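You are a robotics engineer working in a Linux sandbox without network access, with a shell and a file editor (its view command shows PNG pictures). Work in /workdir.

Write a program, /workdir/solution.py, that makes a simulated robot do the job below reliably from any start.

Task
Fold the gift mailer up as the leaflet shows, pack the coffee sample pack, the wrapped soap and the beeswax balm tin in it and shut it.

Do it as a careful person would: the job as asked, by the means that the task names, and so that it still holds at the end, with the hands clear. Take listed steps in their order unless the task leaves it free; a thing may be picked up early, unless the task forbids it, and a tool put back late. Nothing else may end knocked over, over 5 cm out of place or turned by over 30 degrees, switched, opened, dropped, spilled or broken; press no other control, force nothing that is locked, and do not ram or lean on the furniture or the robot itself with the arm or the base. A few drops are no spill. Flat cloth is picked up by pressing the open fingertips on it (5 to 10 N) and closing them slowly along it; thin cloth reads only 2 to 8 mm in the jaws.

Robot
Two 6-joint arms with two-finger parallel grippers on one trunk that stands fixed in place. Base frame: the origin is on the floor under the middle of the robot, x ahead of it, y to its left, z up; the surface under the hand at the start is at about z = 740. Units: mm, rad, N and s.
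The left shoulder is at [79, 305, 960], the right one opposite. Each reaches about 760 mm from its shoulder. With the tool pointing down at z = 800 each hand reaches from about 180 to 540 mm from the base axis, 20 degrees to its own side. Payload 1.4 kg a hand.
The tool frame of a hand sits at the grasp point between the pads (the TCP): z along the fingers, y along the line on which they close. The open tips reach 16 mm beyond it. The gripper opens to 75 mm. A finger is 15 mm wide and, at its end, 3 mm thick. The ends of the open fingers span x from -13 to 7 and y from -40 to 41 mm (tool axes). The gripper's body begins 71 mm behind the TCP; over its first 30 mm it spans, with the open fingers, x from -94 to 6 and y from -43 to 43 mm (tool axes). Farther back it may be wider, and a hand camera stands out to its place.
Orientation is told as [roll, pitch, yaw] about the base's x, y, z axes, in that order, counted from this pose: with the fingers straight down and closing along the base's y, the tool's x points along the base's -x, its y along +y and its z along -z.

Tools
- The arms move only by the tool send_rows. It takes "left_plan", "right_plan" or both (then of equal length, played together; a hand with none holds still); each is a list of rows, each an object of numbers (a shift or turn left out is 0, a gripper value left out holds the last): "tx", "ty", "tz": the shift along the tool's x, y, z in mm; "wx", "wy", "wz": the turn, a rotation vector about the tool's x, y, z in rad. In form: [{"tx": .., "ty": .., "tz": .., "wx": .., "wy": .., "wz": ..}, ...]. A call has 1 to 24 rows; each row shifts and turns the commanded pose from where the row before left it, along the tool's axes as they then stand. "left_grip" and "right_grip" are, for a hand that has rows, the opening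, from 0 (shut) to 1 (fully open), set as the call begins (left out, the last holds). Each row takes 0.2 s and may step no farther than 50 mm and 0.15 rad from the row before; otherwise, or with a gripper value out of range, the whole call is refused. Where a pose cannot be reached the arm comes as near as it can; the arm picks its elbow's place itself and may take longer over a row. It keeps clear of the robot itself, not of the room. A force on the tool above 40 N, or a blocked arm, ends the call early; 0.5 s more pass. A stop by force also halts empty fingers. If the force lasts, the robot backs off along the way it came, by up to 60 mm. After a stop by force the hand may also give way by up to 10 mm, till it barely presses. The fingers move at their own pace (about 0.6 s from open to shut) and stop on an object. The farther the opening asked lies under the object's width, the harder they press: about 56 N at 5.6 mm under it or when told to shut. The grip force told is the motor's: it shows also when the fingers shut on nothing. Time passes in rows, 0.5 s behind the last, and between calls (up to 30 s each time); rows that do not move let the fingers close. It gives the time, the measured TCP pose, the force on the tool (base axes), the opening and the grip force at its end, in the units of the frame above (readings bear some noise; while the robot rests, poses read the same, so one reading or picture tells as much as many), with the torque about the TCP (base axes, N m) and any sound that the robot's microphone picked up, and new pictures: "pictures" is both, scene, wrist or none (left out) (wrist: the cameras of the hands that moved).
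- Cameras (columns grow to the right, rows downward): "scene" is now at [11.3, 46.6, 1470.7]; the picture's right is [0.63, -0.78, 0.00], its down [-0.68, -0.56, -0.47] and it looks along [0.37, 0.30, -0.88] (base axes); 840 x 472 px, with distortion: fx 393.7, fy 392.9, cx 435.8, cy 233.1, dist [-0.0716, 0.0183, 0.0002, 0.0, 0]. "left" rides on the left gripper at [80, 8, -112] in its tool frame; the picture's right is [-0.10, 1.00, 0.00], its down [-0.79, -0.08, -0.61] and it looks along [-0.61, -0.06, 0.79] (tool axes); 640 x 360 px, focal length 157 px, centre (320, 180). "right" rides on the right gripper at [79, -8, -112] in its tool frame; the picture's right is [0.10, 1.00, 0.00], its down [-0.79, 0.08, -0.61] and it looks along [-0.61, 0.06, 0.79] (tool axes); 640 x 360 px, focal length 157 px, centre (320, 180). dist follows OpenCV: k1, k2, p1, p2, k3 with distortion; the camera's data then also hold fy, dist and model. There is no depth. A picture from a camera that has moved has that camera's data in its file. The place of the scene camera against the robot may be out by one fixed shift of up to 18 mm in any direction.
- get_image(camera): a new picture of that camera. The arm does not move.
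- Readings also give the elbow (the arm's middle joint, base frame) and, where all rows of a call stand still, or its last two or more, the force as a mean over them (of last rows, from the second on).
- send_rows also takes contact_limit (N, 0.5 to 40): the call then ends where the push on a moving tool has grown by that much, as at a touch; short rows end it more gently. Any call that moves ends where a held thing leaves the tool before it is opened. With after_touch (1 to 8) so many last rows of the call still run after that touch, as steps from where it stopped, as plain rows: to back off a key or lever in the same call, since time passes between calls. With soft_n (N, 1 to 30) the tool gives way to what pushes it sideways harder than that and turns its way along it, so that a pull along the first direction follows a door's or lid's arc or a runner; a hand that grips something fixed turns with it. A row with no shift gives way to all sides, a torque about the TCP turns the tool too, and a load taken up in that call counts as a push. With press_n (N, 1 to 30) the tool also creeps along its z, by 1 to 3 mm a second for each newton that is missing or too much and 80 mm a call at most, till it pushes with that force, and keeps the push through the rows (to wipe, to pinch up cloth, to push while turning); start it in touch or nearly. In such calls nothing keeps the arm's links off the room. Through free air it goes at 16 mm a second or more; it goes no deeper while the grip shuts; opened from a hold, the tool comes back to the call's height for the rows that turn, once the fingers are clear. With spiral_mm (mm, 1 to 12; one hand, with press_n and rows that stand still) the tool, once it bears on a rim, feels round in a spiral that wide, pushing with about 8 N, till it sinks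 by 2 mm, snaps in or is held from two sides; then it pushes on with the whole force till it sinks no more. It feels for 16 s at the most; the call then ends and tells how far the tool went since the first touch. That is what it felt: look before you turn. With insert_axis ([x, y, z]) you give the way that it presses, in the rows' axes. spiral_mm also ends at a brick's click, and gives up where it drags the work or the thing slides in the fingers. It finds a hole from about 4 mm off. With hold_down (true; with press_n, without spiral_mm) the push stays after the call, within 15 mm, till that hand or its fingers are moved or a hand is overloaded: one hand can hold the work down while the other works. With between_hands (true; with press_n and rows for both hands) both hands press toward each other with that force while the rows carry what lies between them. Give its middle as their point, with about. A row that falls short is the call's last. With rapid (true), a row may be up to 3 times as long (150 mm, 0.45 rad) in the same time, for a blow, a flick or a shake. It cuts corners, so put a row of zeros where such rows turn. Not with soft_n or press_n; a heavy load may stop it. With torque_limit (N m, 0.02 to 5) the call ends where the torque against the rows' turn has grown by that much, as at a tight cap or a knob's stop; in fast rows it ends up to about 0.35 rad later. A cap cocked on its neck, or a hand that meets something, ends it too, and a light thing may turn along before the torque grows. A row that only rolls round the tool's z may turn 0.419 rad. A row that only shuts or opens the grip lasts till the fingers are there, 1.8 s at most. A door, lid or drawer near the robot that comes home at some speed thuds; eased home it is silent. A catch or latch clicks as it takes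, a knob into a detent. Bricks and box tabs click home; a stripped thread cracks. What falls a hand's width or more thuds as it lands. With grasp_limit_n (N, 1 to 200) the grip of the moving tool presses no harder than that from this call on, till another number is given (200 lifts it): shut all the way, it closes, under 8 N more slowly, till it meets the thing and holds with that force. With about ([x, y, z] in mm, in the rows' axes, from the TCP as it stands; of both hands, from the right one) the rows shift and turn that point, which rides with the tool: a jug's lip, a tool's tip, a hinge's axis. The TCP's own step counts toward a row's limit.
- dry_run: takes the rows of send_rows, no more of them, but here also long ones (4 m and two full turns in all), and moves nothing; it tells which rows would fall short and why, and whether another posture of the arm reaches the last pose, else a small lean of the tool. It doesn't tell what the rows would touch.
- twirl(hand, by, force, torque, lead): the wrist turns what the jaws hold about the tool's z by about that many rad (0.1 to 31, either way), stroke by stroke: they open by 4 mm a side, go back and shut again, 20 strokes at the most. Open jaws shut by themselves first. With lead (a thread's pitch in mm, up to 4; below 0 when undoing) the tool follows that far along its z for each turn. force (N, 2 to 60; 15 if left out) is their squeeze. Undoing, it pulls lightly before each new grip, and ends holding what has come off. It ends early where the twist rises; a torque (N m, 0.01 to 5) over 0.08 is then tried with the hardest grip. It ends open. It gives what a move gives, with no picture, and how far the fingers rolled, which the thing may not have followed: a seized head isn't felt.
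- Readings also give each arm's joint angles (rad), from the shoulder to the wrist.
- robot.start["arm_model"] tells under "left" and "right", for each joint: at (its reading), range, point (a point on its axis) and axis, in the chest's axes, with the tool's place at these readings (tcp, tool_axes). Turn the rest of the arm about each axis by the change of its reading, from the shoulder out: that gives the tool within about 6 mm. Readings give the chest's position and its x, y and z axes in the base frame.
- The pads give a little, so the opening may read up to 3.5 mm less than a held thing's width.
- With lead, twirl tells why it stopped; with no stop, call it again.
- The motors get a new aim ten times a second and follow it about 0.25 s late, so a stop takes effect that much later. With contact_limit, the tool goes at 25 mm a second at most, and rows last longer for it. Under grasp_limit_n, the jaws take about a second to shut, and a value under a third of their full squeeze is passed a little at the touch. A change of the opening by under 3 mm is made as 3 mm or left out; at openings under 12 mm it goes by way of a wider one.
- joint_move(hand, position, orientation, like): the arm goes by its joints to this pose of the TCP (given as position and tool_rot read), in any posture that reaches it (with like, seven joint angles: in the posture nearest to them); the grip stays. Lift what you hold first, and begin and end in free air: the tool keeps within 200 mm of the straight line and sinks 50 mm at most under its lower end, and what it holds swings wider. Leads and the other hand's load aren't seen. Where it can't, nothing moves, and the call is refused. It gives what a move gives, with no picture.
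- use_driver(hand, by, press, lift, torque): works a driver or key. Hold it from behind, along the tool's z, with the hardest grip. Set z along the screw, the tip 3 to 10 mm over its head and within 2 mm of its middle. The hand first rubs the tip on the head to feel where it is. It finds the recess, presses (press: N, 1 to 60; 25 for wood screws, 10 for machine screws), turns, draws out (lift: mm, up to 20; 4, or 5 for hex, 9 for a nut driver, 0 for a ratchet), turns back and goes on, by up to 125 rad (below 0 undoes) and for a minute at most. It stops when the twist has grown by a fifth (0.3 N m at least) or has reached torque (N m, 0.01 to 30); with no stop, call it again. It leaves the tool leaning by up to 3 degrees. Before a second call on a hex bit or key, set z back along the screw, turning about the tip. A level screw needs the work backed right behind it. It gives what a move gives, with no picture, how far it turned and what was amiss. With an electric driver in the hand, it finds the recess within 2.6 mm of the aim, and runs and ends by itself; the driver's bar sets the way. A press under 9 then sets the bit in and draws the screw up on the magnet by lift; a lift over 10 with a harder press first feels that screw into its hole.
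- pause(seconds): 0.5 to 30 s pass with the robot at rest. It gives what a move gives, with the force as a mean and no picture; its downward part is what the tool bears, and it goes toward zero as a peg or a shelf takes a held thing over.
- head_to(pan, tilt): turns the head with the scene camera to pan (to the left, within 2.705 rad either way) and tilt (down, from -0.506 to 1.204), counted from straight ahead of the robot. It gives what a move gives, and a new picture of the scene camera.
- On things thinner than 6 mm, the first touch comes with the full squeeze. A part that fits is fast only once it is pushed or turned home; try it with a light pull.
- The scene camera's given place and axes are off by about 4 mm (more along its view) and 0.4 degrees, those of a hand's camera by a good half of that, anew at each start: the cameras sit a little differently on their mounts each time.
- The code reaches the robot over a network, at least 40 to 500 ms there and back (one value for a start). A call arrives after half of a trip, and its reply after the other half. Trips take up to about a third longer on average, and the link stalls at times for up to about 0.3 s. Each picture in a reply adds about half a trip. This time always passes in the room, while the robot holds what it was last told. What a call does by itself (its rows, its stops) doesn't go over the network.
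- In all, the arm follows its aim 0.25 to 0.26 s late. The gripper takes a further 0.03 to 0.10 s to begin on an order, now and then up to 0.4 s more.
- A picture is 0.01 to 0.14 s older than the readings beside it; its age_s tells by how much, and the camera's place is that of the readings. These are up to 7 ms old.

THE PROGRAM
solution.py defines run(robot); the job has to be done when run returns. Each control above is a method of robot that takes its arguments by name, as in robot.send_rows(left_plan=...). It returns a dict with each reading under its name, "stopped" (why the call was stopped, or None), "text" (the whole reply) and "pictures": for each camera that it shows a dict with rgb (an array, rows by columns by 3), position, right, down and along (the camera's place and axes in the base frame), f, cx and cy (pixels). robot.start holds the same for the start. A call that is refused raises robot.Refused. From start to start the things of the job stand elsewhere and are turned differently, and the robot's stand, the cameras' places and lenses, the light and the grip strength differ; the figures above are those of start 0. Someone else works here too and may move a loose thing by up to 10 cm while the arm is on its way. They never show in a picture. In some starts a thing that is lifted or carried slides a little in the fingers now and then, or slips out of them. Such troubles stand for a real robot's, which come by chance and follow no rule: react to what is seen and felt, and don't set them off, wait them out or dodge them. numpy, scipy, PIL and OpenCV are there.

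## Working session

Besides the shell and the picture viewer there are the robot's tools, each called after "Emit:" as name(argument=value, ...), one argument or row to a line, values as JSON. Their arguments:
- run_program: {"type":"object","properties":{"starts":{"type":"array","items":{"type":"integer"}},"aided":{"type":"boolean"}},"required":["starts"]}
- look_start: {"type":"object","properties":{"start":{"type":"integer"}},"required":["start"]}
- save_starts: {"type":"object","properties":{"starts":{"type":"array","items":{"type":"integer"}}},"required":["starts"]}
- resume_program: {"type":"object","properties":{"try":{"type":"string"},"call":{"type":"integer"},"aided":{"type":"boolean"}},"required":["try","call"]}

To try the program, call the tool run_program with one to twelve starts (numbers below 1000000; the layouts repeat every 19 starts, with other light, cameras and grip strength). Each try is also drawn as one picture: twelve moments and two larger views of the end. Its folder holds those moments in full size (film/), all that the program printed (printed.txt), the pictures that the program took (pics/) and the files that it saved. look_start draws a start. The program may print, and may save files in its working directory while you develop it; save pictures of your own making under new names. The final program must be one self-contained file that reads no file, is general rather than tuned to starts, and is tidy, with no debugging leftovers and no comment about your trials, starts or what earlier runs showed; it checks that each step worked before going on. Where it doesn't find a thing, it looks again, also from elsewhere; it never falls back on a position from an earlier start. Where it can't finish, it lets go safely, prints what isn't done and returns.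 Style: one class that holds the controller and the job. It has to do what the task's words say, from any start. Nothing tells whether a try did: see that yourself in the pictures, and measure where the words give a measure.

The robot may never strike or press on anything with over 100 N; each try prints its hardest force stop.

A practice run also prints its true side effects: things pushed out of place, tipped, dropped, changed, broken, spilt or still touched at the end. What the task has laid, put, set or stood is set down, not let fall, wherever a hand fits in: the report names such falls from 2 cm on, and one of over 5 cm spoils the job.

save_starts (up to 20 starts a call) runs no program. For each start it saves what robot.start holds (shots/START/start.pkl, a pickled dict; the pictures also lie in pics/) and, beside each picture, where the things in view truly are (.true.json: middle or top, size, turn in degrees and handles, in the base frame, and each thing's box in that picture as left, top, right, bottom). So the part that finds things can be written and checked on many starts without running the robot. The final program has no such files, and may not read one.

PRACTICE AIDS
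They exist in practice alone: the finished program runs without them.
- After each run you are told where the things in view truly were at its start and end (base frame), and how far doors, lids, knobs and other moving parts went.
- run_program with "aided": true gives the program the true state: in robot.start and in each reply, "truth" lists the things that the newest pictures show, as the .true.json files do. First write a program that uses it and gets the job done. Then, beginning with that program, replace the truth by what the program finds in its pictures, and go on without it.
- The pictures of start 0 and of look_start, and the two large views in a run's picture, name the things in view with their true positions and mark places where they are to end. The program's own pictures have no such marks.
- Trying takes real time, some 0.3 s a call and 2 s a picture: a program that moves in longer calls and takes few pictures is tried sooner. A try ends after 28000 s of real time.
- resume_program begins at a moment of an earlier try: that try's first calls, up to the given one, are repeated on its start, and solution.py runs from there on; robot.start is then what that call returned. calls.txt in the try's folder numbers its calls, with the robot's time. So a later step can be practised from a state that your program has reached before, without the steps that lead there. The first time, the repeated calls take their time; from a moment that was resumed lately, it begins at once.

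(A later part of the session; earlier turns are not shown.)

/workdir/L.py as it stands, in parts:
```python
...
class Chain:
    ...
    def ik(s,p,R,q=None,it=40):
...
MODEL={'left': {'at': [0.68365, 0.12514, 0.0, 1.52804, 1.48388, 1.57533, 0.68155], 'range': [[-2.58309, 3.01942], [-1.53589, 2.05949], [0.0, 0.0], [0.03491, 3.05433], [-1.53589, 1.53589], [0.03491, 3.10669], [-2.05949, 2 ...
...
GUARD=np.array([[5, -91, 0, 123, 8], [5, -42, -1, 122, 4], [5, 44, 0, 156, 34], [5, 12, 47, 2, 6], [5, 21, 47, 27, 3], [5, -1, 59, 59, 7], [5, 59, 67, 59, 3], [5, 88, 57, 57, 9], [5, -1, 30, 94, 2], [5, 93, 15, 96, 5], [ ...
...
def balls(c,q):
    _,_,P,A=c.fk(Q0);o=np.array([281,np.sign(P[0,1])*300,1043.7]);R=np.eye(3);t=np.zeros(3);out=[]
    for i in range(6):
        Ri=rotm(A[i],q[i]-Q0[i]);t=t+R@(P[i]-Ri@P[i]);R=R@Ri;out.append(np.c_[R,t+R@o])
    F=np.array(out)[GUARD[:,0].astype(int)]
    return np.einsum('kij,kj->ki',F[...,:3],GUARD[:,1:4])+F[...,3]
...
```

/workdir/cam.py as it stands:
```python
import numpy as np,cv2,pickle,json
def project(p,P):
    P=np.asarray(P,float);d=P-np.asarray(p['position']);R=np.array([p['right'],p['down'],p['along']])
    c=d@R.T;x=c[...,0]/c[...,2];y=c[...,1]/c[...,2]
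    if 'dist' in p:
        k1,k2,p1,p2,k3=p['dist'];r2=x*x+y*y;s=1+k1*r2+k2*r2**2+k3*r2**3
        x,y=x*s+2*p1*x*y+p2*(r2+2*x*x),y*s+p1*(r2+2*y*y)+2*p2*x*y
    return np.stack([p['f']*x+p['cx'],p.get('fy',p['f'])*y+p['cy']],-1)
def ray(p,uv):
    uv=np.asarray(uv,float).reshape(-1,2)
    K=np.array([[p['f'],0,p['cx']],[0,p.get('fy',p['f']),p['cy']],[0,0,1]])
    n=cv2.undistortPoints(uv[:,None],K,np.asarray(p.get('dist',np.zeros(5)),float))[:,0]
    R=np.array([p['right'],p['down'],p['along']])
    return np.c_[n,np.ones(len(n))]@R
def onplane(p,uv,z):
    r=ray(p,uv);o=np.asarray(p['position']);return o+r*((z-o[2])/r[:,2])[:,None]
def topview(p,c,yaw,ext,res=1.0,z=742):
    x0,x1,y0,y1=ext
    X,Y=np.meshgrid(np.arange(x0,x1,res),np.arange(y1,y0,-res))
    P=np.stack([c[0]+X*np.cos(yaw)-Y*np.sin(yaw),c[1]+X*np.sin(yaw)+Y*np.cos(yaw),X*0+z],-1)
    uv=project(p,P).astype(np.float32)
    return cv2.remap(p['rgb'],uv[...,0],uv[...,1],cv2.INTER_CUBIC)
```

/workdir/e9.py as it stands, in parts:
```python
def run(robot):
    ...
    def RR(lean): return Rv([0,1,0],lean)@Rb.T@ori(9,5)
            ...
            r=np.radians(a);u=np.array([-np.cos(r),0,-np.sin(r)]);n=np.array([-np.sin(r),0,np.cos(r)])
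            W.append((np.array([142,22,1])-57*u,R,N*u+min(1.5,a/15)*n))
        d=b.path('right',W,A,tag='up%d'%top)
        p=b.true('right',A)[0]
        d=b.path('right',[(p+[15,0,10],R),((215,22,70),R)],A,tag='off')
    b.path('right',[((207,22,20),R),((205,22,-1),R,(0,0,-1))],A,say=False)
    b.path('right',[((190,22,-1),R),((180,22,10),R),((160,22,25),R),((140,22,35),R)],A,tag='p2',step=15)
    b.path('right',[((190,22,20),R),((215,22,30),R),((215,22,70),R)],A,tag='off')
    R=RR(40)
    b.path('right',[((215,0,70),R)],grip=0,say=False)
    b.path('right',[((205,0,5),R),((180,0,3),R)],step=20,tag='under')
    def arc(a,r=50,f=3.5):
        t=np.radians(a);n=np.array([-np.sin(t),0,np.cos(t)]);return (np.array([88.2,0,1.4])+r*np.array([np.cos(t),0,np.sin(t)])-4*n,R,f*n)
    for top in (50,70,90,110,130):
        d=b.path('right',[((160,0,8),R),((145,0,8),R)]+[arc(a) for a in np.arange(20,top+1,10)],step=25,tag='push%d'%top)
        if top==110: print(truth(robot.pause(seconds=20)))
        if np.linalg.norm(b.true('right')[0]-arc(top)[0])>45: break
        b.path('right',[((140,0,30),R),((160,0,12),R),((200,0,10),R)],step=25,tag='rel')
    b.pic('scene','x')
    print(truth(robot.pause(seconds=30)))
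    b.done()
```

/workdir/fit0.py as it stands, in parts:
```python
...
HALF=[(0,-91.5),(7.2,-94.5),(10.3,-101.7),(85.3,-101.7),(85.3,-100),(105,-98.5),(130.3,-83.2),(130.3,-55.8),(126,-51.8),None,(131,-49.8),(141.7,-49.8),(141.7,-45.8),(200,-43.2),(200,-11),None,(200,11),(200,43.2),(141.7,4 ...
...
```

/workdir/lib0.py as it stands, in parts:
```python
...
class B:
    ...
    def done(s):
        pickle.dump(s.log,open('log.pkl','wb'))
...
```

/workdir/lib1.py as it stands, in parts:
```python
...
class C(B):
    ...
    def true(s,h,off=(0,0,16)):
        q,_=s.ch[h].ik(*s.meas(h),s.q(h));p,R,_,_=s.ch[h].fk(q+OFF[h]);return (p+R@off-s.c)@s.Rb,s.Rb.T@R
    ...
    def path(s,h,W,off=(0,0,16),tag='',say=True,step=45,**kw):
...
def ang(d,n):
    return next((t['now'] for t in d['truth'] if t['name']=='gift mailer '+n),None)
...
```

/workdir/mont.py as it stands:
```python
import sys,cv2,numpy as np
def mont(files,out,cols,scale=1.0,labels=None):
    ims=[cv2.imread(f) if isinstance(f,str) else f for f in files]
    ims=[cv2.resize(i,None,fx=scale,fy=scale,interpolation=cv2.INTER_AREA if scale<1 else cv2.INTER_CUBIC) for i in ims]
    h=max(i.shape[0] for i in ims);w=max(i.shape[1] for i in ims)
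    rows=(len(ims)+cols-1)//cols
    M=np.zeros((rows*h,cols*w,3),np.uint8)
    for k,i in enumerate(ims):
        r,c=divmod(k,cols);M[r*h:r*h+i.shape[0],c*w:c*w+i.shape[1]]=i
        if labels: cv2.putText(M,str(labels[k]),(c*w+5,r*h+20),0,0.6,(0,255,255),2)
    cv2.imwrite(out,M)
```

Emit:
run_program(
  starts=[17],
  aided=true,
)

```text
start 17: the program ran to its end; ended at 102 s after 26 calls; force stops 0; side effects: parcel box is still touched; picture: runs/021_start17/film.png
truly, at the start (base frame, mm): gift mailer middle [367.0, 133.0, 741.0], turned -81.0 degrees; coffee sample pack middle [437.0, -128.0, 756.0], turned -81.0 degrees; gift mailer inside top [371.0, 134.0, 743.0], turned -81.0 degrees; wrapped soap middle [351.0, -141.0, 756.0], turned -81.0 degrees; beeswax balm tin middle [279.0, -152.0, 756.0], turned -81.0 degrees; goods board middle [363.0, -139.0, 744.0], turned -81.0 degrees; gift mailer front wall middle [293.0, 122.0, 741.0], turned to 0.0 degrees (shut 90.0, open 0.0); gift mailer right inner wall middle [393.0, -39.0, 741.0], turned to 0.0 degrees (shut 90.0, open 0.0); gift mailer right front ear middle [310.0, 17.0, 741.0], turned to -0.0 degrees (shut 90.0, open 0.0); gift mailer right wall top middle [389.0, -10.0, 741.0], turned to -0.0 degrees (shut 90.0, open 0.0); gift mailer left front ear middle [278.0, 227.0, 741.0], turned to -0.0 degrees (shut 90.0, open 0.0); gift mailer right outer wall middle [384.0, 19.0, 741.0], turned to -0.0 degrees (shut 90.0, open 0.0); gift mailer left outer wall middle [349.0, 247.0, 741.0], turned to -0.0 degrees (shut 90.0, open 0.0); gift mailer left wall top middle [345.0, 276.0, 741.0], turned to -0.0 degrees (shut 90.0, open 0.0); gift mailer back wall middle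 [442.0, 144.0, 741.0], turned to -0.0 degrees (shut 90.0, open 0.0); gift mailer right back ear middle [456.0, 39.0, 741.0], turned to 0.0 degrees (shut 90.0, open 0.0)
truly, at the end (base frame, mm): gift mailer middle [367.0, 133.0, 741.0], turned -81.0 degrees; coffee sample pack middle [437.0, -128.0, 756.0], turned -81.0 degrees; gift mailer inside top [371.0, 134.0, 743.0], turned -81.0 degrees; wrapped soap middle [351.0, -141.0, 756.0], turned -81.0 degrees; beeswax balm tin middle [279.0, -152.0, 756.0], turned -81.0 degrees; gift mailer left outer wall middle [350.0, 247.0, 742.0], turned to 0.0 degrees (shut 90.0, open 0.0); goods board middle [363.0, -139.0, 744.0], turned -81.0 degrees; gift mailer left back ear middle [425.0, 249.0, 742.0], turned to 0.0 degrees (shut 90.0, open 0.0); gift mailer back wall middle [442.0, 144.0, 741.0], turned to 0.0 degrees (shut 90.0, open 0.0); gift mailer left wall top middle [346.0, 276.0, 742.0], turned to -0.0 degrees (shut 90.0, open 0.0); gift mailer left front ear middle [278.0, 227.0, 742.0], turned to 0.0 degrees (shut 90.0, open 0.0); gift mailer front wall middle [293.0, 122.0, 742.0], turned to 0.0 degrees (shut 90.0, open 0.0); gift mailer right wall top middle [384.0, 25.0, 794.0], turned to 14.9 degrees (shut 90.0, open 0.0); gift mailer right outer wall middle [382.0, 35.0, 766.0], turned to 66.9 degrees (shut 90.0, open 0.0); gift mailer right inner wall middle [384.0, 25.0, 823.0], turned to 9.2 degrees (shut 90.0, open 0.0); gift mailer left inner wall middle [341.0, 305.0, 742.0], turned to -0.0 degrees (shut 90.0, open 0.0)
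truly, parts that move: gift mailer front wall turns from 90 (shut) to 0 (open) degrees: 0 at the start, 0 to 0 on the way, 0 at the end; gift mailer right inner wall turns from 90 (shut) to 0 (open) degrees: 0 at the start, 0 to 24.1 on the way, 9.2 at the end; gift mailer right front ear turns from 90 (shut) to 0 (open) degrees: -0 at the start, -0 to -0 on the way, 0 at the end; gift mailer right wall top turns from 90 (shut) to 0 (open) degrees: -0 at the start, -0 to 35.7 on the way, 14.9 at the end; gift mailer left front ear turns from 90 (shut) to 0 (open) degrees: -0 at the start, -0 to -0 on the way, 0 at the end; gift mailer right outer wall turns from 90 (shut) to 0 (open) degrees: -0 at the start, -0 to 125.3 on the way, 66.9 at the end; gift mailer left outer wall turns from 90 (shut) to 0 (open) degrees: -0 at the start, -0 to -0 on the way, 0 at the end; gift mailer left wall top turns from 90 (shut) to 0 (open) degrees: -0 at the start, -0 to -0 on the way, -0 at the end
L l cmd [-50.  10.   4.] at [-54.    7.4   2.7] rot [-0.6  1.1  0. ] F [ 0.2 -1.5 22.8]  box [367.0, 133.0, 741.0] -81.0 tilt 0 
in r cmd [199.  22.   0.] at [195.5  19.7  -2.6] F [ 6.2 -3.5  2.4] op 74.9 box [367.0, 133.0, 741.0] -81.0 tilt 0 
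up60 r cmd [170.5  22.   50.4] at [176.2  19.9  41. ] F [ 5.9 -1.2  2.2] op 74.9 box [367.0, 133.0, 741.0] -81.0 tilt 0 riw=24 rwt=28
off r cmd [215.  22.  70.] at [216.   22.9  69.7] F [-0.2  0.1 -1.1] op 74.9 box [367.0, 133.0, 741.0] -81.0 tilt 0 riw=6 rwt=8
p2 r cmd [140.  22.  35.] at [153.6  23.   37.1] F [ 4.6 -3.5  0.2] op 74.9 box [367.0, 133.0, 741.0] -81.0 tilt 0 riw=24 rwt=36 row=13
off r cmd [215.  22.  70.] at [212.8  18.9  66.9] F [ 2.4 -3.8 -0.5] op 74.9 box [367.0, 133.0, 741.0] -81.0 tilt 0 riw=9 rwt=15
under r cmd [180.   0.   3.] at [186.2   2.    5.2] F [2.6 0.1 1.2] op 0.0 box [367.0, 133.0, 741.0] -81.0 tilt 0 riw=11 rwt=17
push50 r cmd [123.4   0.   37.1] at [118.8   1.6  48.7] F [ 2.8  0.2 -0.5] op 0.0 box [367.0, 133.0, 741.0] -81.0 tilt 0 riw=10 rwt=19 row=58
rel r cmd [200.   0.  10.] at [197.8   1.2  11.7] F [0.  0.  0.9] op 0.0 box [367.0, 133.0, 741.0] -81.0 tilt 0 riw=10 rwt=15 row=26
push70 r cmd [109.1   0.   47. ] at [101.1  -1.2  49.8] F [-0.2  3.8 -4.6] op 0.0 box [367.0, 133.0, 741.0] -81.0 tilt 0 rwt=15 riw=9 row=77
rel r cmd [200.   0.  10.] at [200.8   0.6  10.6] F [ 0.4 -0.5  0.7] op 0.0 box [367.0, 133.0, 741.0] -81.0 tilt 0 riw=9 rwt=15 row=36
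push90 r cmd [92.2  0.  51.4] at [87.6 -1.1 51.5] F [ 2.8 -1.4 -1.9] op 0.0 box [367.0, 133.0, 741.0] -81.0 tilt 0 rwt=15 riw=9 row=92
rel r cmd [200.   0.  10.] at [198.3   1.8  10.3] F [ 0.1 -0.5  0.5] op 0.0 box [367.0, 133.0, 741.0] -81.0 tilt 0 riw=9 rwt=15 row=43
push110 r cmd [74.9  0.  49.8] at [67.3 -1.9 55.9] F [ 2.3 -4.7  1.8] op 0.0 box [367.0, 133.0, 741.0] -81.0 tilt 0 rwt=15 riw=9 row=108
box [367.0, 133.0, 741.0] -81.0 tilt 0 rwt=15 riw=9 row=109
rel r cmd [200.   0.  10.] at [200.    1.3  11.8] F [ 0.8 -1.6  1.3] op 0.0 box [367.0, 133.0, 741.0] -81.0 tilt 0 rwt=15 riw=9 row=63
push130 r cmd [59.1  0.  42.3] at [53.1 -2.5 46.5] F [ 1.5 -1.9  1.4] op 0.0 box [367.0, 133.0, 741.0] -81.0 tilt 0 rwt=15 riw=9 row=125
rel r cmd [200.   0.  10.] at [202.8   0.2  10.7] F [0.  0.  1.6] op 0.0 box [367.0, 133.0, 741.0] -81.0 tilt 0 rwt=15 row=67 riw=9
box [367.0, 133.0, 741.0] -81.0 tilt 0 rwt=15 row=67 riw=9
```

```bash
cd /workdir
cat > lay.py <<'E'
import json,glob,pickle,numpy as np,cv2
from cam import *;from mont import mont
from fit0 import HALF
H=np.array([p for p in HALF[:-3] if p]);OUT=np.r_[H,(H*[-1,1])[::-1]]
ims=[]
for s in range(19):
    st=pickle.load(open(f'shots/{s}/start.pkl','rb'));p=st['pictures']['scene']
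    T={t['name']:t for f in glob.glob(f'shots/{s}/pics/*.true.json') for t in json.load(open(f))['things']}
    res=4;im=np.ascontiguousarray(topview(p,(0,0),-np.pi/2,(-700,560,60,900),res,740)[...,::-1])
    f=lambda P:np.c_[(700-P[:,1])/res,(900-P[:,0])/res].astype(np.int32)
    def poly(t,P,c):
        a=np.radians(t['yaw']);R=np.array([[np.cos(a),-np.sin(a)],[np.sin(a),np.cos(a)]]);cv2.polylines(im,[f(P@R.T+t['centre'][:2])],True,c,1)
    if 'gift mailer' in T: poly(T['gift mailer'],OUT,(0,255,0))
    if 'goods board' in T: poly(T['goods board'],np.array([[-55,-130],[55,-130],[55,130],[-55,130]]),(255,0,255))
    for y in(300,-300,0): cv2.circle(im,tuple(f(np.array([[60 if y else 380,y]]))[0]),3,(0,0,255),-1)
    ims.append(im)
mont(ims,'v/a.png',5,1,range(19))
E
python lay.py
```

```text
(no output)
```

View /workdir/v/a.png

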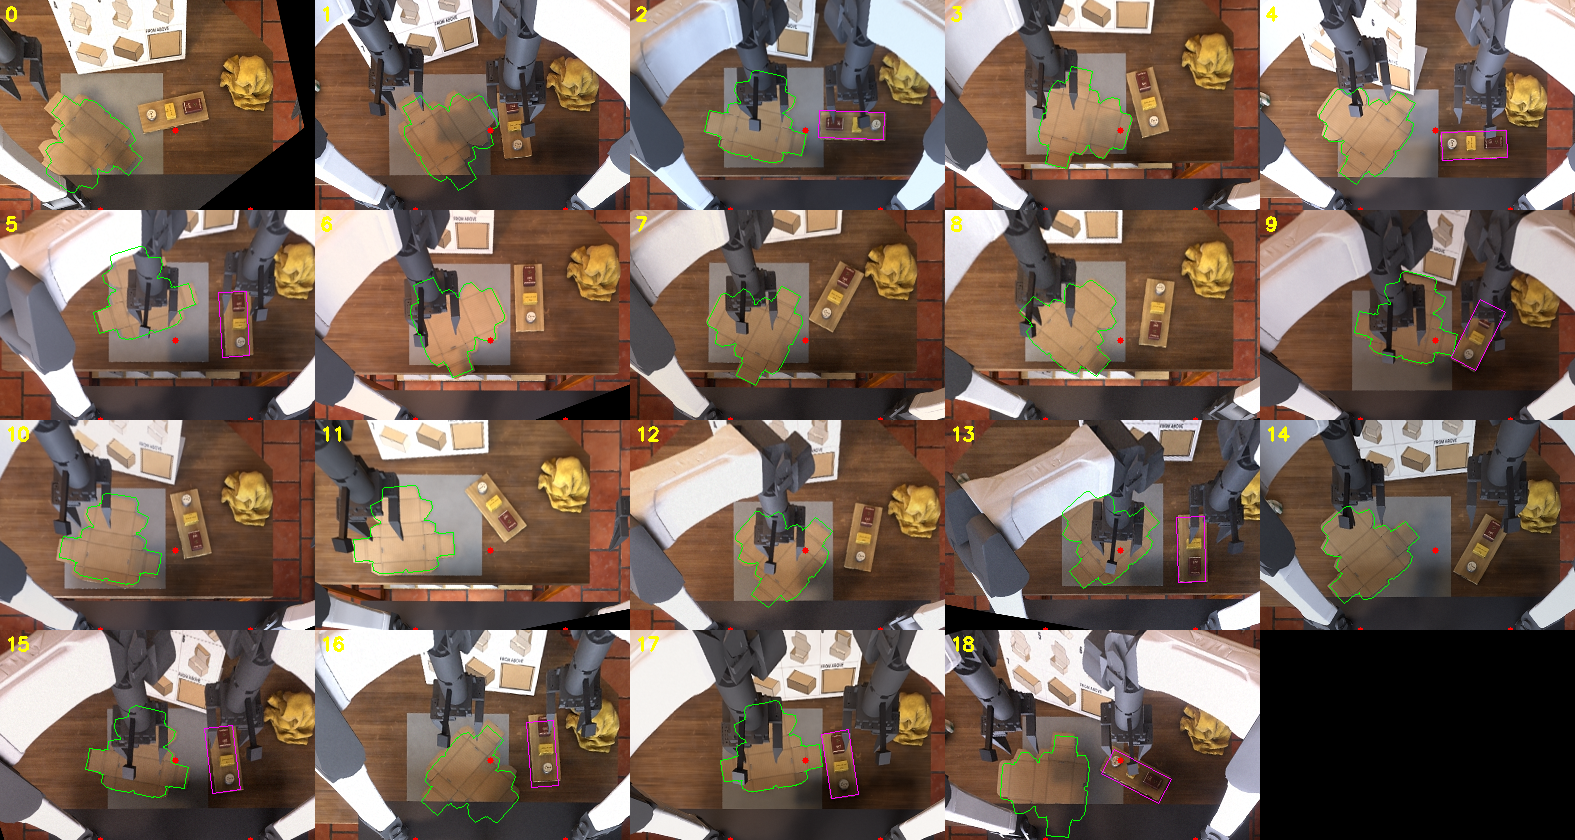

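```bash
cd /workdir && python - <<'E'
s=open('e9.py').read()
a=s.index("    for top in (50")
s=s[:a]+'''    R=RR(25)
    for top,hold in ((110,0),(110,3),(110,10),(110,30),(110,90),(150,0),(150,10),(175,0),(175,10)):
        d=b.path('right',[((160,0,25),R),((140,0,25),R)]+[arc(a,45,2.5) for a in np.arange(50,top+1,10 if top<170 else 12.5)],step=25,tag='push%d'%top)
        while hold>0: d=robot.pause(seconds=min(30,hold));hold-=30
        a0=ang(d,'right outer wall')
        if np.linalg.norm(b.true('right')[0]-arc(top)[0])>45: break
        d=b.path('right',[arc(a,45,0) for a in np.arange(top-20,50,-20)]+[((150,0,25),R),((175,0,25),R)],step=25,say=False)
        print('   held',a0,'rest',ang(d,'right outer wall'))
    b.path('right',[((200,0,170),R),((30,0,170),RR(0)),((30,0,42),RR(0))],tag='in')
    for low in (60,30,5):
        d=b.path('right',[(np.array([88,0,1.4])+45*np.array([np.cos(t),0,np.sin(t)])+5*np.array([-np.sin(t),0,np.cos(t)]),RR(-10),(2*np.sin(t),0,-2*np.cos(t))) for t in np.radians(np.arange(130,low-1,-12.5))],tag='rev')
        d=b.path('right',[((88,0,50),RR(-10)),((30,0,42),RR(0))],tag='rel',step=25)
    b.done()
'''
s=s.replace("    R=RR(40)\n","    R=RR(40)\n").replace("    R=RR(25)\n","    d=b.path('right',[((160,0,8),R),((145,0,8),R)]+[arc(a) for a in np.arange(20,81,10)]+[((160,0,25),R)],step=25,tag='pre')\n    R=RR(25)\n")
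open('e10.py','w').write(s)
E
cat lib0.py lib1.py e10.py > solution.py
```

```text
(no output)
```

Emit:
run_program(
  starts=[17],
  aided=true,
)

```text
start 17: the program ran to its end; ended at 253 s after 47 calls; force stops 0; side effects: parcel box is still touched; picture: runs/022_start17/film.png
truly, at the start (base frame, mm): gift mailer middle [367.0, 133.0, 741.0], turned -81.0 degrees; coffee sample pack middle [437.0, -128.0, 756.0], turned -81.0 degrees; gift mailer inside top [371.0, 134.0, 743.0], turned -81.0 degrees; wrapped soap middle [351.0, -141.0, 756.0], turned -81.0 degrees; beeswax balm tin middle [279.0, -152.0, 756.0], turned -81.0 degrees; goods board middle [363.0, -139.0, 744.0], turned -81.0 degrees; gift mailer front wall middle [293.0, 122.0, 741.0], turned to 0.0 degrees (shut 90.0, open 0.0); gift mailer right inner wall middle [393.0, -39.0, 741.0], turned to 0.0 degrees (shut 90.0, open 0.0); gift mailer right front ear middle [310.0, 17.0, 741.0], turned to -0.0 degrees (shut 90.0, open 0.0); gift mailer right wall top middle [389.0, -10.0, 741.0], turned to -0.0 degrees (shut 90.0, open 0.0); gift mailer left front ear middle [278.0, 227.0, 741.0], turned to -0.0 degrees (shut 90.0, open 0.0); gift mailer right outer wall middle [384.0, 19.0, 741.0], turned to -0.0 degrees (shut 90.0, open 0.0); gift mailer left outer wall middle [349.0, 247.0, 741.0], turned to -0.0 degrees (shut 90.0, open 0.0); gift mailer left wall top middle [345.0, 276.0, 741.0], turned to -0.0 degrees (shut 90.0, open 0.0); gift mailer back wall middle [442.0, 144.0, 741.0], turned to -0.0 degrees (shut 90.0, open 0.0); gift mailer right back ear middle [456.0, 39.0, 741.0], turned to 0.0 degrees (shut 90.0, open 0.0)
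truly, at the end (base frame, mm): gift mailer middle [368.0, 133.0, 741.0], turned -81.0 degrees; coffee sample pack middle [437.0, -128.0, 756.0], turned -81.0 degrees; gift mailer inside top [372.0, 134.0, 743.0], turned -81.0 degrees; wrapped soap middle [351.0, -141.0, 756.0], turned -81.0 degrees; beeswax balm tin middle [279.0, -152.0, 756.0], turned -81.0 degrees; gift mailer left outer wall middle [351.0, 247.0, 742.0], turned to 0.0 degrees (shut 90.0, open 0.0); gift mailer left back ear middle [425.0, 249.0, 742.0], turned to 0.0 degrees (shut 90.0, open 0.0); gift mailer right outer wall middle [384.0, 23.0, 755.0], turned to 31.3 degrees (shut 90.0, open 0.0); gift mailer back wall middle [442.0, 145.0, 741.0], turned to 0.0 degrees (shut 90.0, open 0.0); gift mailer left wall top middle [346.0, 277.0, 742.0], turned to -0.0 degrees (shut 90.0, open 0.0); gift mailer front wall middle [293.0, 122.0, 741.0], turned to 0.0 degrees (shut 90.0, open 0.0); gift mailer left front ear middle [279.0, 227.0, 742.0], turned to 0.0 degrees (shut 90.0, open 0.0); gift mailer right wall top middle [388.0, -1.0, 772.0], turned to 13.3 degrees (shut 90.0, open 0.0); gift mailer right front ear middle [310.0, 17.0, 742.0], turned to 0.0 degrees (shut 90.0, open 0.0); gift mailer left inner wall middle [342.0, 305.0, 742.0], turned to -0.0 degrees (shut 90.0, open 0.0); gift mailer right back ear middle [457.0, 39.0, 742.0], turned to 0.0 degrees (shut 90.0, open 0.0)
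truly, parts that move: gift mailer front wall turns from 90 (shut) to 0 (open) degrees: 0 at the start, 0 to 0 on the way, 0 at the end; gift mailer right inner wall turns from 90 (shut) to 0 (open) degrees: 0 at the start, 0 to 24.4 on the way, 8.3 at the end; gift mailer right front ear turns from 90 (shut) to 0 (open) degrees: -0 at the start, -0 to -0 on the way, 0 at the end; gift mailer right wall top turns from 90 (shut) to 0 (open) degrees: -0 at the start, -0 to 35.8 on the way, 13.3 at the end; gift mailer left front ear turns from 90 (shut) to 0 (open) degrees: -0 at the start, -0 to -0 on the way, 0 at the end; gift mailer right outer wall turns from 90 (shut) to 0 (open) degrees: -0 at the start, -0 to 141.6 on the way, 31.3 at the end; gift mailer left outer wall turns from 90 (shut) to 0 (open) degrees: -0 at the start, -0 to -0 on the way, 0 at the end; gift mailer left wall top turns from 90 (shut) to 0 (open) degrees: -0 at the start, -0 to -0 on the way, -0 at the end
 rest 58.6
push110 r cmd [76.6  0.  45.1] at [70.1  0.4 48.1] F [ 4.2 -3.5  1. ] op 0.0 box [367.0, 133.0, 741.0] -81.0 tilt 0 rwt=15 riw=10 row=111
   held 111.6 rest 60.2
push110 r cmd [76.6  0.  45.1] at [71.2 -0.1 48.7] F [ 2.  -2.1  1.2] op 0.0 box [367.0, 133.0, 741.0] -81.0 tilt 0 rwt=15 riw=9 row=110
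   held 110.5 rest 58.7
push110 r cmd [76.6  0.  45.1] at [71.9  1.6 49.4] F [-0.2  3.8 -1.5] op 0.0 box [367.0, 133.0, 741.0] -81.0 tilt 0 rwt=15 riw=9 row=109
   held 110.5 rest 59.5
push150 r cmd [51.2  0.  27.4] at [49.2  0.5 33.3] F [ 3.5 -5.2  2.7] op 0.0 box [367.0, 133.0, 741.0] -81.0 tilt 0 rwt=15 row=139 riw=9
   held 139.1 rest 72.1
push150 r cmd [51.2  0.  27.4] at [49.4 -0.5 33.4] F [ 3.5 -7.8  4.6] op 0.0 box [368.0, 133.0, 741.0] -81.0 tilt 0 rwt=15 row=139 riw=9
   held 139.2 rest 82.7
push175 r cmd [43.7  0.   9.3] at [48.5 -2.3 29.9] F [ 4.9 -1.3 11.4] op 0.0 box [368.0, 133.0, 741.0] -81.0 tilt 0 rwt=15 row=142 riw=9
   held 141.6 rest 83.4
push175 r cmd [43.7  0.   9.3] at [47.6 -0.6 30.6] F [ 6.4 -4.4 11.2] op 0.0 box [368.0, 133.0, 741.0] -81.0 tilt 0 rwt=15 row=142 riw=9
   held 141.5 rest 84.4
unreachable right 28.261392714754265 [0.9 1.2 0.2 1.5 1.6 0.7]
in r cmd [30.  0. 42.] at [29.2 -2.1 46. ] F [ 1.4 -1.7  0.2] op 0.0 box [368.0, 133.0, 741.0] -81.0 tilt 0 riw=9 rwt=15 row=84
unreachable right 24.52956500252803 [0.9 1.4 0.4 1.5 1.8 0.7]
unreachable right 2.9288805184311824 [0.9 1.5 0.2 1.5 1.8 0.7]
rev r cmd [100.6   0.   44.9] at [111.6  -6.6  38.3] F [-3.6  2.4  0.9] op 0.0 box [368.0, 133.0, 741.0] -81.0 tilt 0 rwt=13 riw=8 row=57
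rel r cmd [30.  0. 42.] at [32.  -0.1 45.7] F [-3.1  4.4 -0.5] op 0.0 box [368.0, 133.0, 741.0] -81.0 tilt 0 row=67 rwt=13 riw=8
unreachable right 19.711650636617065 [0.9 1.4 0.4 1.4 1.8 0.7]
unreachable right 2.928880514037565 [0.9 1.5 0.2 1.5 1.8 0.7]
rev r cmd [124.5   0.   28.2] at [129.   -5.9  21.1] F [ 0.6 -2.3 -0.3] op 0.0 box [368.0, 133.0, 741.0] -81.0 tilt 0 rwt=13 row=26 riw=8
rel r cmd [30.  0. 42.] at [30.2 -1.9 40.6] F [ 7.9 -7.6 -0.9] op 0.0 box [368.0, 133.0, 741.0] -81.0 tilt 0 row=51 rwt=13 riw=8
unreachable right 19.711651805903895 [0.9 1.4 0.4 1.4 1.8 0.7]
unreachable right 2.9288804980576058 [0.9 1.5 0.2 1.5 1.8 0.7]
rev r cmd [132.4   0.   10.3] at [133.4  -4.9   7.3] F [-3.8  5.8 -0.1] op 0.0 box [368.0, 133.0, 741.0] -81.0 tilt 0 rwt=13 row=7 riw=8
rel r cmd [30.  0. 42.] at [34.   0.1 39.9] F [-4.7  5.6 -0.8] op 0.0 box [368.0, 133.0, 741.0] -81.0 tilt 0 row=31 rwt=13
```

```bash
cd /workdir && grep -v unreach runs/022_start17/printed.txt | sed -n 7,20p | cut -c1-170
```

```text
under r cmd [180.   0.   3.] at [185.    2.3   4.3] F [ 2.3  2.5 -0.6] op 0.0 box [367.0, 133.0, 741.0] -81.0 tilt 0 riw=11 rwt=18
pre r cmd [160.   0.  25.] at [158.4   1.9  26.1] F [-0.2  1.1 -0.7] op 0.0 box [367.0, 133.0, 741.0] -81.0 tilt 0 riw=10 rwt=15 row=38
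push110 r cmd [76.6  0.  45.1] at [71.6  1.5 48.9] F [ 2.5 -1.5  1.4] op 0.0 box [367.0, 133.0, 741.0] -81.0 tilt 0 rwt=15 riw=10 row=109
   held 109.2 rest 53.6
push110 r cmd [76.6  0.  45.1] at [72.7  0.1 49.2] F [ 4.7 -4.7  1.8] op 0.0 box [367.0, 133.0, 741.0] -81.0 tilt 0 rwt=15 riw=10 row=108
   held 108.1 rest 58.6
push110 r cmd [76.6  0.  45.1] at [70.1  0.4 48.1] F [ 4.2 -3.5  1. ] op 0.0 box [367.0, 133.0, 741.0] -81.0 tilt 0 rwt=15 riw=10 row=111
   held 111.6 rest 60.2
push110 r cmd [76.6  0.  45.1] at [71.2 -0.1 48.7] F [ 2.  -2.1  1.2] op 0.0 box [367.0, 133.0, 741.0] -81.0 tilt 0 rwt=15 riw=9 row=110
   held 110.5 rest 58.7
push110 r cmd [76.6  0.  45.1] at [71.9  1.6 49.4] F [-0.2  3.8 -1.5] op 0.0 box [367.0, 133.0, 741.0] -81.0 tilt 0 rwt=15 riw=9 row=109
   held 110.5 rest 59.5
push150 r cmd [51.2  0.  27.4] at [49.2  0.5 33.3] F [ 3.5 -5.2  2.7] op 0.0 box [367.0, 133.0, 741.0] -81.0 tilt 0 rwt=15 row=139 riw=9
   held 139.1 rest 72.1
```

```bash
cd /workdir
mkdir -p src && cat > src/a_head.py <<'E'
"""Folds the gift mailer, packs the three goods and shuts the lid."""
import cv2
import numpy as np
from scipy.spatial.transform import Rotation

HANDS = ('left', 'right')
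JOINTS = [0, 1, 3, 4, 5, 6]                          # the readings' third joint is a dummy
STIFFNESS = np.array([80., 80, 80, 10, 10, 10])      # N m per rad
TABLE = 740.
CARD = 2.7
TIP = 16.
UP = np.array([0., 0, 1])

# The blank, in its own frame: x to the right, y towards the lid, z up from the table.
# name: (parent, point on the crease, crease axis, outline)
EAR = [(85.3, 100), (105, 98.5), (130.3, 83.2), (130.3, 55.8), (126, 51.8), (85.3, 51.8)]
WING = [(77.5, 105), (88, 107), (97, 112.5), (106, 122.5), (114, 133.5), (122, 146), (122, 174.8), (77.5, 190.7)]
PANELS = {
    'base': (None, (0, 0), (1, 0), [(-88.2, -49), (88.2, -49), (88.2, 49), (-88.2, 49)]),
    'front wall': ('base', (0, -49), (-1, 0), [(85.3, -49), (85.3, -101.7), (10.3, -101.7), (7.2, -94.5), (0, -91.5),
                                               (-7.2, -94.5), (-10.3, -101.7), (-85.3, -101.7), (-85.3, -49)]),
    'back wall': ('base', (0, 49), (1, 0), [(85.3, 49), (85.3, 101.9), (-85.3, 101.9), (-85.3, 49)]),
    'lid': ('back wall', (0, 101.9), (1, 0), [(78, 101.9), (78, 196.8), (-78, 196.8), (-78, 101.9)]),
    'tuck flap': ('lid', (0, 196.8), (1, 0), [(73, 196.8), (73, 227), (70, 235), (63, 241), (54, 243.7), (-54, 243.7),
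                                              (-63, 241), (-70, 235), (-73, 227), (-73, 196.8)]),
}
for _side, _s in (('left', -1), ('right', 1)):
    for _name, _parent, _x, _outline in (
            ('front ear', 'front wall', 85, [(x, -y) for x, y in EAR]),
            ('back ear', 'back wall', 85, EAR),
            ('lid wing', 'lid', 77.5, WING),
            ('outer wall', 'base', 88.2, [(88.2, -49.8), (141.4, -49.8), (141.4, 49.8), (88.2, 49.8)]),
            ('wall top', _side + ' outer wall', 141.4, [(141.4, -45.8), (148.1, -45.5), (148.1, 45.5), (141.4, 45.8)]),
            ('inner wall', _side + ' wall top', 148.1, [(148.1, -45.5), (200, -43.2), (200, 43.2), (148.1, 45.5)])):
        PANELS[_side + ' ' + _name] = (_parent, (_s * _x, 0), (0, -_s), [(_s * x, y) for x, y in _outline])

# Spheres (link, x, y, z, radius) round the arm in its neutral posture, from the TCP, for keeping the arms apart.
NEUTRAL = np.array([0, 0, np.pi / 2, np.pi / 2, np.pi / 2, 0])
SPHERES = np.array([
    [5, -91, 0, 123, 8], [5, -42, -1, 122, 4], [5, 44, 0, 156, 34], [5, 12, 47, 2, 6], [5, 21, 47, 27, 3],
    [5, -1, 59, 59, 7], [5, 59, 67, 59, 3], [5, 88, 57, 57, 9], [5, -1, 30, 94, 2], [5, 93, 15, 96, 5],
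    [5, 10, -36, -18, 7], [5, -9, -33, 9, 5], [5, 9, -65, 61, 4], [5, 37, -47, 50, 5], [5, 86, -59, 60, 9],
    [5, 6, -40, 88, 2], [5, 89, -23, 74, 8], [4, 85, -1, 164, 30], [3, 115, -1, 161, 32], [3, 113, -1, 183, 33],
    [3, 53, -1, 224, 48], [2, 57, 23, 247, 26], [2, 41, -1, 236, 45], [2, -14, -6, 225, 28], [2, -64, 4, 234, 29],
    [2, -153, -3, 240, 26]], float)


def vec(*v):
    return np.array(v, float)


def rotation(axis, angle):
    """Rotation matrix about a unit axis, by an angle in rad."""
    k = np.array([[0, -axis[2], axis[1]], [axis[2], 0, -axis[0]], [-axis[1], axis[0], 0]])
    return np.eye(3) + np.sin(angle) * k + (1 - np.cos(angle)) * k @ k


def yawed(degrees):
    return rotation(UP, np.radians(degrees))


def rotvec(matrix):
    return Rotation.from_matrix(matrix).as_rotvec()


def attitude(camera, lean_x=0., lean_y=0.):
    """Axes of a tool that points down, its camera towards that bearing, its top leaning so along x and y (degrees)."""
    lean = Rotation.from_rotvec(np.radians([-lean_y, lean_x, 0])).as_matrix()
    return lean @ yawed(camera) @ np.diag([1., -1, -1])


def panel_frames(angles):
    """Rotation and shift that take each panel from the flat blank to where these crease angles put it."""
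    frames = {'base': (np.eye(3), np.zeros(3))}
    for name, (parent, point, axis, _) in PANELS.items():
        if parent:
            turn, shift = frames[parent]
            pivot = vec(*point, CARD / 2)
            fold = rotation(vec(*axis, 0), np.radians(angles.get(name, 0.)))
            frames[name] = turn @ fold, shift + turn @ (pivot - fold @ pivot)
    return frames
E
cat > dv.py <<'E'
"""offline design helpers"""
import sys;sys.path.insert(0,'/workdir/src')
from a_head import *
from L import Chain,MODEL,balls,GUARD
from mont import mont
np.set_printoptions(precision=1,suppress=True,linewidth=200)
CH={h:Chain(MODEL[h]) for h in MODEL}
def handpts(op):
    P=[];lab=[]
    for s in (1,-1):
        for d in list(np.arange(0,60,4))+[60,66,73,80,87]:
            w=4+.9*d if d<=50 else min(94,49+(d-50)*3);t=3+.3*d if d<60 else 28
            for x in np.linspace(6,-w,int(w/6)+2):
                for y in (0,t): P.append((x,s*(op/2+y),16-d));lab.append(0 if d<14 else 1)
    for x in np.linspace(6,-94,11):
        for y in np.linspace(-43,43,9):
            for z in(-71,-86,-101): P.append((x,y,z));lab.append(2)
    for a in np.arange(0,6.28,.4):
        for z in range(-101,-200,-12): P.append((-44+35*np.cos(a),35*np.sin(a),z));lab.append(2)
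    for x in(62,80,98):
        for y in(-22,0,22):
            for z in(-100,-118,-136): P.append((x,y,z));lab.append(3)
    for x in range(10,62,8): P.append((x,0,-122));lab.append(3)
    return np.array(P),np.array(lab)
def polydist(P2,poly):
    a=np.array(poly,float);b=np.roll(a,-1,0);d=b-a
    t=np.clip(((P2[:,None]-a)*d).sum(2)/(d*d).sum(1),0,1);D=np.linalg.norm(P2[:,None]-a-t[...,None]*d,axis=2).min(1)
    y=P2[:,1:2];cr=((a[:,1]>y)!=(b[:,1]>y))&(P2[:,:1]<a[:,0]+(y-a[:,1])*d[:,0]/np.where(d[:,1]==0,1,d[:,1]))
    return np.where(cr.sum(1)%2==1,0,D)
def world(tip,R,op,off): 
    P,l=handpts(op);return np.array(tip)+(P-off)@R.T,l
def clear(tip,R,op,ang,off=(0,0,16),lim=8):
    W,l=world(tip,R,op,off);out={}
    for n,(Rr,t) in panel_frames(ang).items():
        Q=(W-t)@Rr;d=np.hypot(polydist(Q[:,:2],PANELS[n][3]),Q[:,2]-1.35)-1.35;d[l==0]+=0
        i=d.argmin()
        if d[i]<lim: out[n]=(round(d[i]),'tip finger body cam'.split()[l[i]])
    z=W[l>1,2].min()
    if z<30: out['low']=round(z)
    return out
def ikq(h,box,tip,R,off=(0,0,16)):
    Rb=yawed(box[2]);R=Rb@R;p=vec(box[0],box[1],740)+Rb@np.array(tip,float)-R@np.array(off,float)
    az=np.arctan2(p[1]-(300 if h=='left' else -300),p[0]-60)*(-1 if h=='left' else 1)
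    q,e=CH[h].ik(p,R,vec(az,.6,1.4,.9,1.57,0),80);m=np.minimum(q-CH[h].rng[:,0],CH[h].rng[:,1]-q)
    return q,e,np.degrees(m.min()),m.argmin()+1
def gapq(ql,qr):
    a=balls(CH['left'],ql);b=balls(CH['right'],qr);return (np.linalg.norm(a[:,None]-b,axis=2)-GUARD[:,4]-GUARD[:,4][:,None]).min()
def view(ang,hands,title='',sc=.8):
    ims=[]
    for ax,(u,v) in enumerate((((1,0,0),(0,1,0)),((1,0,0),(0,0,1)),((0,1,0),(0,0,1)))):
        im=np.full((340,400,3),255,np.uint8);M=np.array([u,v],float).T*[sc,-sc];o=(200,200 if ax==0 else 300)
        for n,(R,t) in panel_frames(ang).items():
            P=np.c_[PANELS[n][3],np.full(len(PANELS[n][3]),1.35)]@R.T+t;cv2.polylines(im,[(P@M+o).astype(np.int32)],True,(40,110,170),1,cv2.LINE_AA)
        for k,a in enumerate(hands):
            W,l=world(*a)
            for p in (W@M+o).astype(int): cv2.circle(im,tuple(int(x) for x in p),1,((200,0,0),(0,140,0))[k%2],-1)
        cv2.putText(im,title+' '+('xy','xz','yz')[ax],(5,14),0,.45,(0,0,0));ims.append(im)
    return np.hstack(ims)
E
cat > t1.py <<'E'
from dv import *
for box in((360,200,0),(360,200,20),(360,280,0),(380,130,0)):
    print(box)
    for cam in(0,180):
        s=1 if cam==180 else -1
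        print(' cam',cam,[ (round(ikq('left',box,p,attitude(cam,lx,ly),off)[1]),)+tuple(np.round(ikq('left',box,p,attitude(cam,lx,ly),off)[2:]).astype(int).tolist()) for p,lx,ly,off in(((0,246,0),0,12,(0,s*37.5,16)),((0,215,50),0,12,(0,s*37.5,16)),((0,200,3),0,40,(0,0,16)),((0,90,20),0,45,(0,0,16)),((0,50,45),0,35,(0,0,16)),((0,15,33),0,20,(0,0,16)))])
    ql=ikq('left',box,(0,15,33),attitude(180,0,25))[0]
    for cam in(-150,-120,-90,180,150,-45):
        for lx,ly in((-20,-35),(-25,-45)):
            R=attitude(cam,lx,ly);q,e,m,j=ikq('right',box,(-20,-38,3),R)
            print('  hold',cam,lx,ly,round(e),round(m),j,'gap',round(gapq(ql,q)),[clear((-20,-38,3),R,0,{'back wall':b,'lid':10}) for b in (110,125,140)])
    break
E
python t1.py
```

```text
(360, 200, 0)
 cam 0 [(109, 0, 6), (128, 0, 6), (50, 0, 6), (322, 0, 6), (257, 0, 6), (192, 0, 6)]
 cam 180 [(0, 47, 4), (0, 41, 4), (0, 26, 4), (0, 40, 4), (0, 48, 4), (0, 55, 4)]
  hold -150 -20 -35 0 69 2 gap 5 [{'base': (-1, 'tip'), 'front wall': (1, 'tip'), 'lid': (6, 'body'), 'tuck flap': (4, 'body'), 'low': 30}, {'base': (-1, 'tip'), 'front wall': (1, 'tip'), 'lid': (-1, 'finger'), 'tuck flap': (-1, 'finger'), 'low': 30}, {'base': (-1, 'tip'), 'front wall': (1, 'tip'), 'lid': (-1, 'finger'), 'tuck flap': (-1, 'body'), 'left lid wing': (5, 'body'), 'low': 30}]
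  hold -150 -25 -45 0 59 4 gap 20 [{'base': (-1, 'tip'), 'front wall': (-1, 'tip'), 'low': 1}, {'base': (-1, 'tip'), 'front wall': (-1, 'tip'), 'lid': (-1, 'finger'), 'tuck flap': (-1, 'finger'), 'low': 1}, {'base': (-1, 'tip'), 'front wall': (-1, 'tip'), 'lid': (-1, 'finger'), 'tuck flap': (-1, 'finger'), 'left lid wing': (1, 'body'), 'low': 1}]
  hold -120 -20 -35 0 69 2 gap 18 [{'base': (-1, 'tip'), 'front wall': (1, 'tip'), 'lid': (-1, 'finger'), 'tuck flap': (-1, 'body'), 'low': 28}, {'base': (-1, 'tip'), 'front wall': (1, 'tip'), 'lid': (-1, 'finger'), 'tuck flap': (-1, 'body'), 'left lid wing': (3, 'body'), 'low': 28}, {'base': (-1, 'tip'), 'front wall': (1, 'tip'), 'lid': (-1, 'finger'), 'tuck flap': (-1, 'body'), 'left lid wing': (2, 'body'), 'low': 28}]
  hold -120 -25 -45 0 60 4 gap 35 [{'base': (-1, 'tip'), 'front wall': (1, 'tip'), 'tuck flap': (8, 'body'), 'low': -2}, {'base': (-1, 'tip'), 'front wall': (1, 'tip'), 'lid': (-1, 'finger'), 'tuck flap': (-1, 'body'), 'left lid wing': (6, 'body'), 'low': -2}, {'base': (-1, 'tip'), 'front wall': (1, 'tip'), 'lid': (-1, 'finger'), 'tuck flap': (-1, 'finger'), 'left lid wing': (-1, 'body'), 'low': -2}]
  hold -90 -20 -35 0 69 2 gap -5 [{'base': (-1, 'tip'), 'front wall': (2, 'tip'), 'lid': (-1, 'finger'), 'tuck flap': (-1, 'body'), 'left lid wing': (-1, 'finger'), 'low': 29}, {'base': (-1, 'tip'), 'front wall': (2, 'tip'), 'lid': (-1, 'finger'), 'tuck flap': (-1, 'body'), 'left lid wing': (-1, 'finger'), 'low': 29}, {'base': (-1, 'tip'), 'front wall': (2, 'tip'), 'lid': (-1, 'finger'), 'tuck flap': (-1, 'body'), 'left lid wing': (1, 'finger'), 'low': 29}]
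  hold -90 -25 -45 0 59 4 gap 15 [{'base': (-1, 'tip'), 'front wall': (1, 'tip'), 'low': 0}, {'base': (-1, 'tip'), 'front wall': (1, 'tip'), 'lid': (-1, 'finger'), 'tuck flap': (-1, 'body'), 'left lid wing': (0, 'finger'), 'low': 0}, {'base': (-1, 'tip'), 'front wall': (1, 'tip'), 'lid': (-1, 'finger'), 'tuck flap': (-1, 'body'), 'left lid wing': (-1, 'body'), 'low': 0}]
  hold 180 -20 -35 0 63 6 gap 15 [{'base': (-1, 'tip'), 'front wall': (3, 'tip')}, {'base': (-1, 'tip'), 'front wall': (3, 'tip'), 'lid': (7, 'body'), 'tuck flap': (-1, 'body')}, {'base': (-1, 'tip'), 'front wall': (3, 'tip'), 'lid': (-1, 'finger'), 'tuck flap': (-1, 'finger')}]
  hold 180 -25 -45 0 56 4 gap 17 [{'base': (-1, 'tip'), 'front wall': (1, 'tip'), 'low': 23}, {'base': (-1, 'tip'), 'front wall': (1, 'tip'), 'low': 23}, {'base': (-1, 'tip'), 'front wall': (1, 'tip'), 'lid': (-1, 'finger'), 'tuck flap': (-1, 'body'), 'low': 23}]
  hold 150 -20 -35 0 34 6 gap -4 [{'base': (-1, 'tip'), 'front wall': (2, 'tip')}, {'base': (-1, 'tip'), 'front wall': (2, 'tip')}, {'base': (-1, 'tip'), 'front wall': (2, 'tip'), 'lid': (-1, 'finger'), 'tuck flap': (-1, 'body')}]
  hold 150 -25 -45 0 33 6 gap 5 [{'base': (-1, 'tip'), 'front wall': (1, 'tip'), 'low': 22}, {'base': (-1, 'tip'), 'front wall': (1, 'tip'), 'low': 22}, {'base': (-1, 'tip'), 'front wall': (1, 'tip'), 'lid': (2, 'body'), 'tuck flap': (-1, 'body'), 'low': 22}]
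  hold -45 -20 -35 0 46 6 gap 13 [{'base': (-1, 'tip'), 'front wall': (2, 'tip'), 'lid': (7, 'body'), 'left lid wing': (-1, 'body')}, {'base': (-1, 'tip'), 'front wall': (2, 'tip'), 'lid': (-1, 'body'), 'tuck flap': (-1, 'body'), 'left lid wing': (-1, 'body')}, {'base': (-1, 'tip'), 'front wall': (2, 'tip'), 'lid': (-1, 'finger'), 'tuck flap': (-1, 'body'), 'left lid wing': (-1, 'finger')}]
  hold -45 -25 -45 0 46 6 gap 9 [{'base': (-1, 'tip'), 'front wall': (0, 'tip'), 'low': 24}, {'base': (-1, 'tip'), 'front wall': (0, 'tip'), 'lid': (0, 'body'), 'tuck flap': (7, 'body'), 'left lid wing': (-1, 'body'), 'low': 24}, {'base': (-1, 'tip'), 'front wall': (0, 'tip'), 'lid': (-1, 'finger'), 'tuck flap': (-1, 'body'), 'left lid wing': (-1, 'finger'), 'low': 24}]
```

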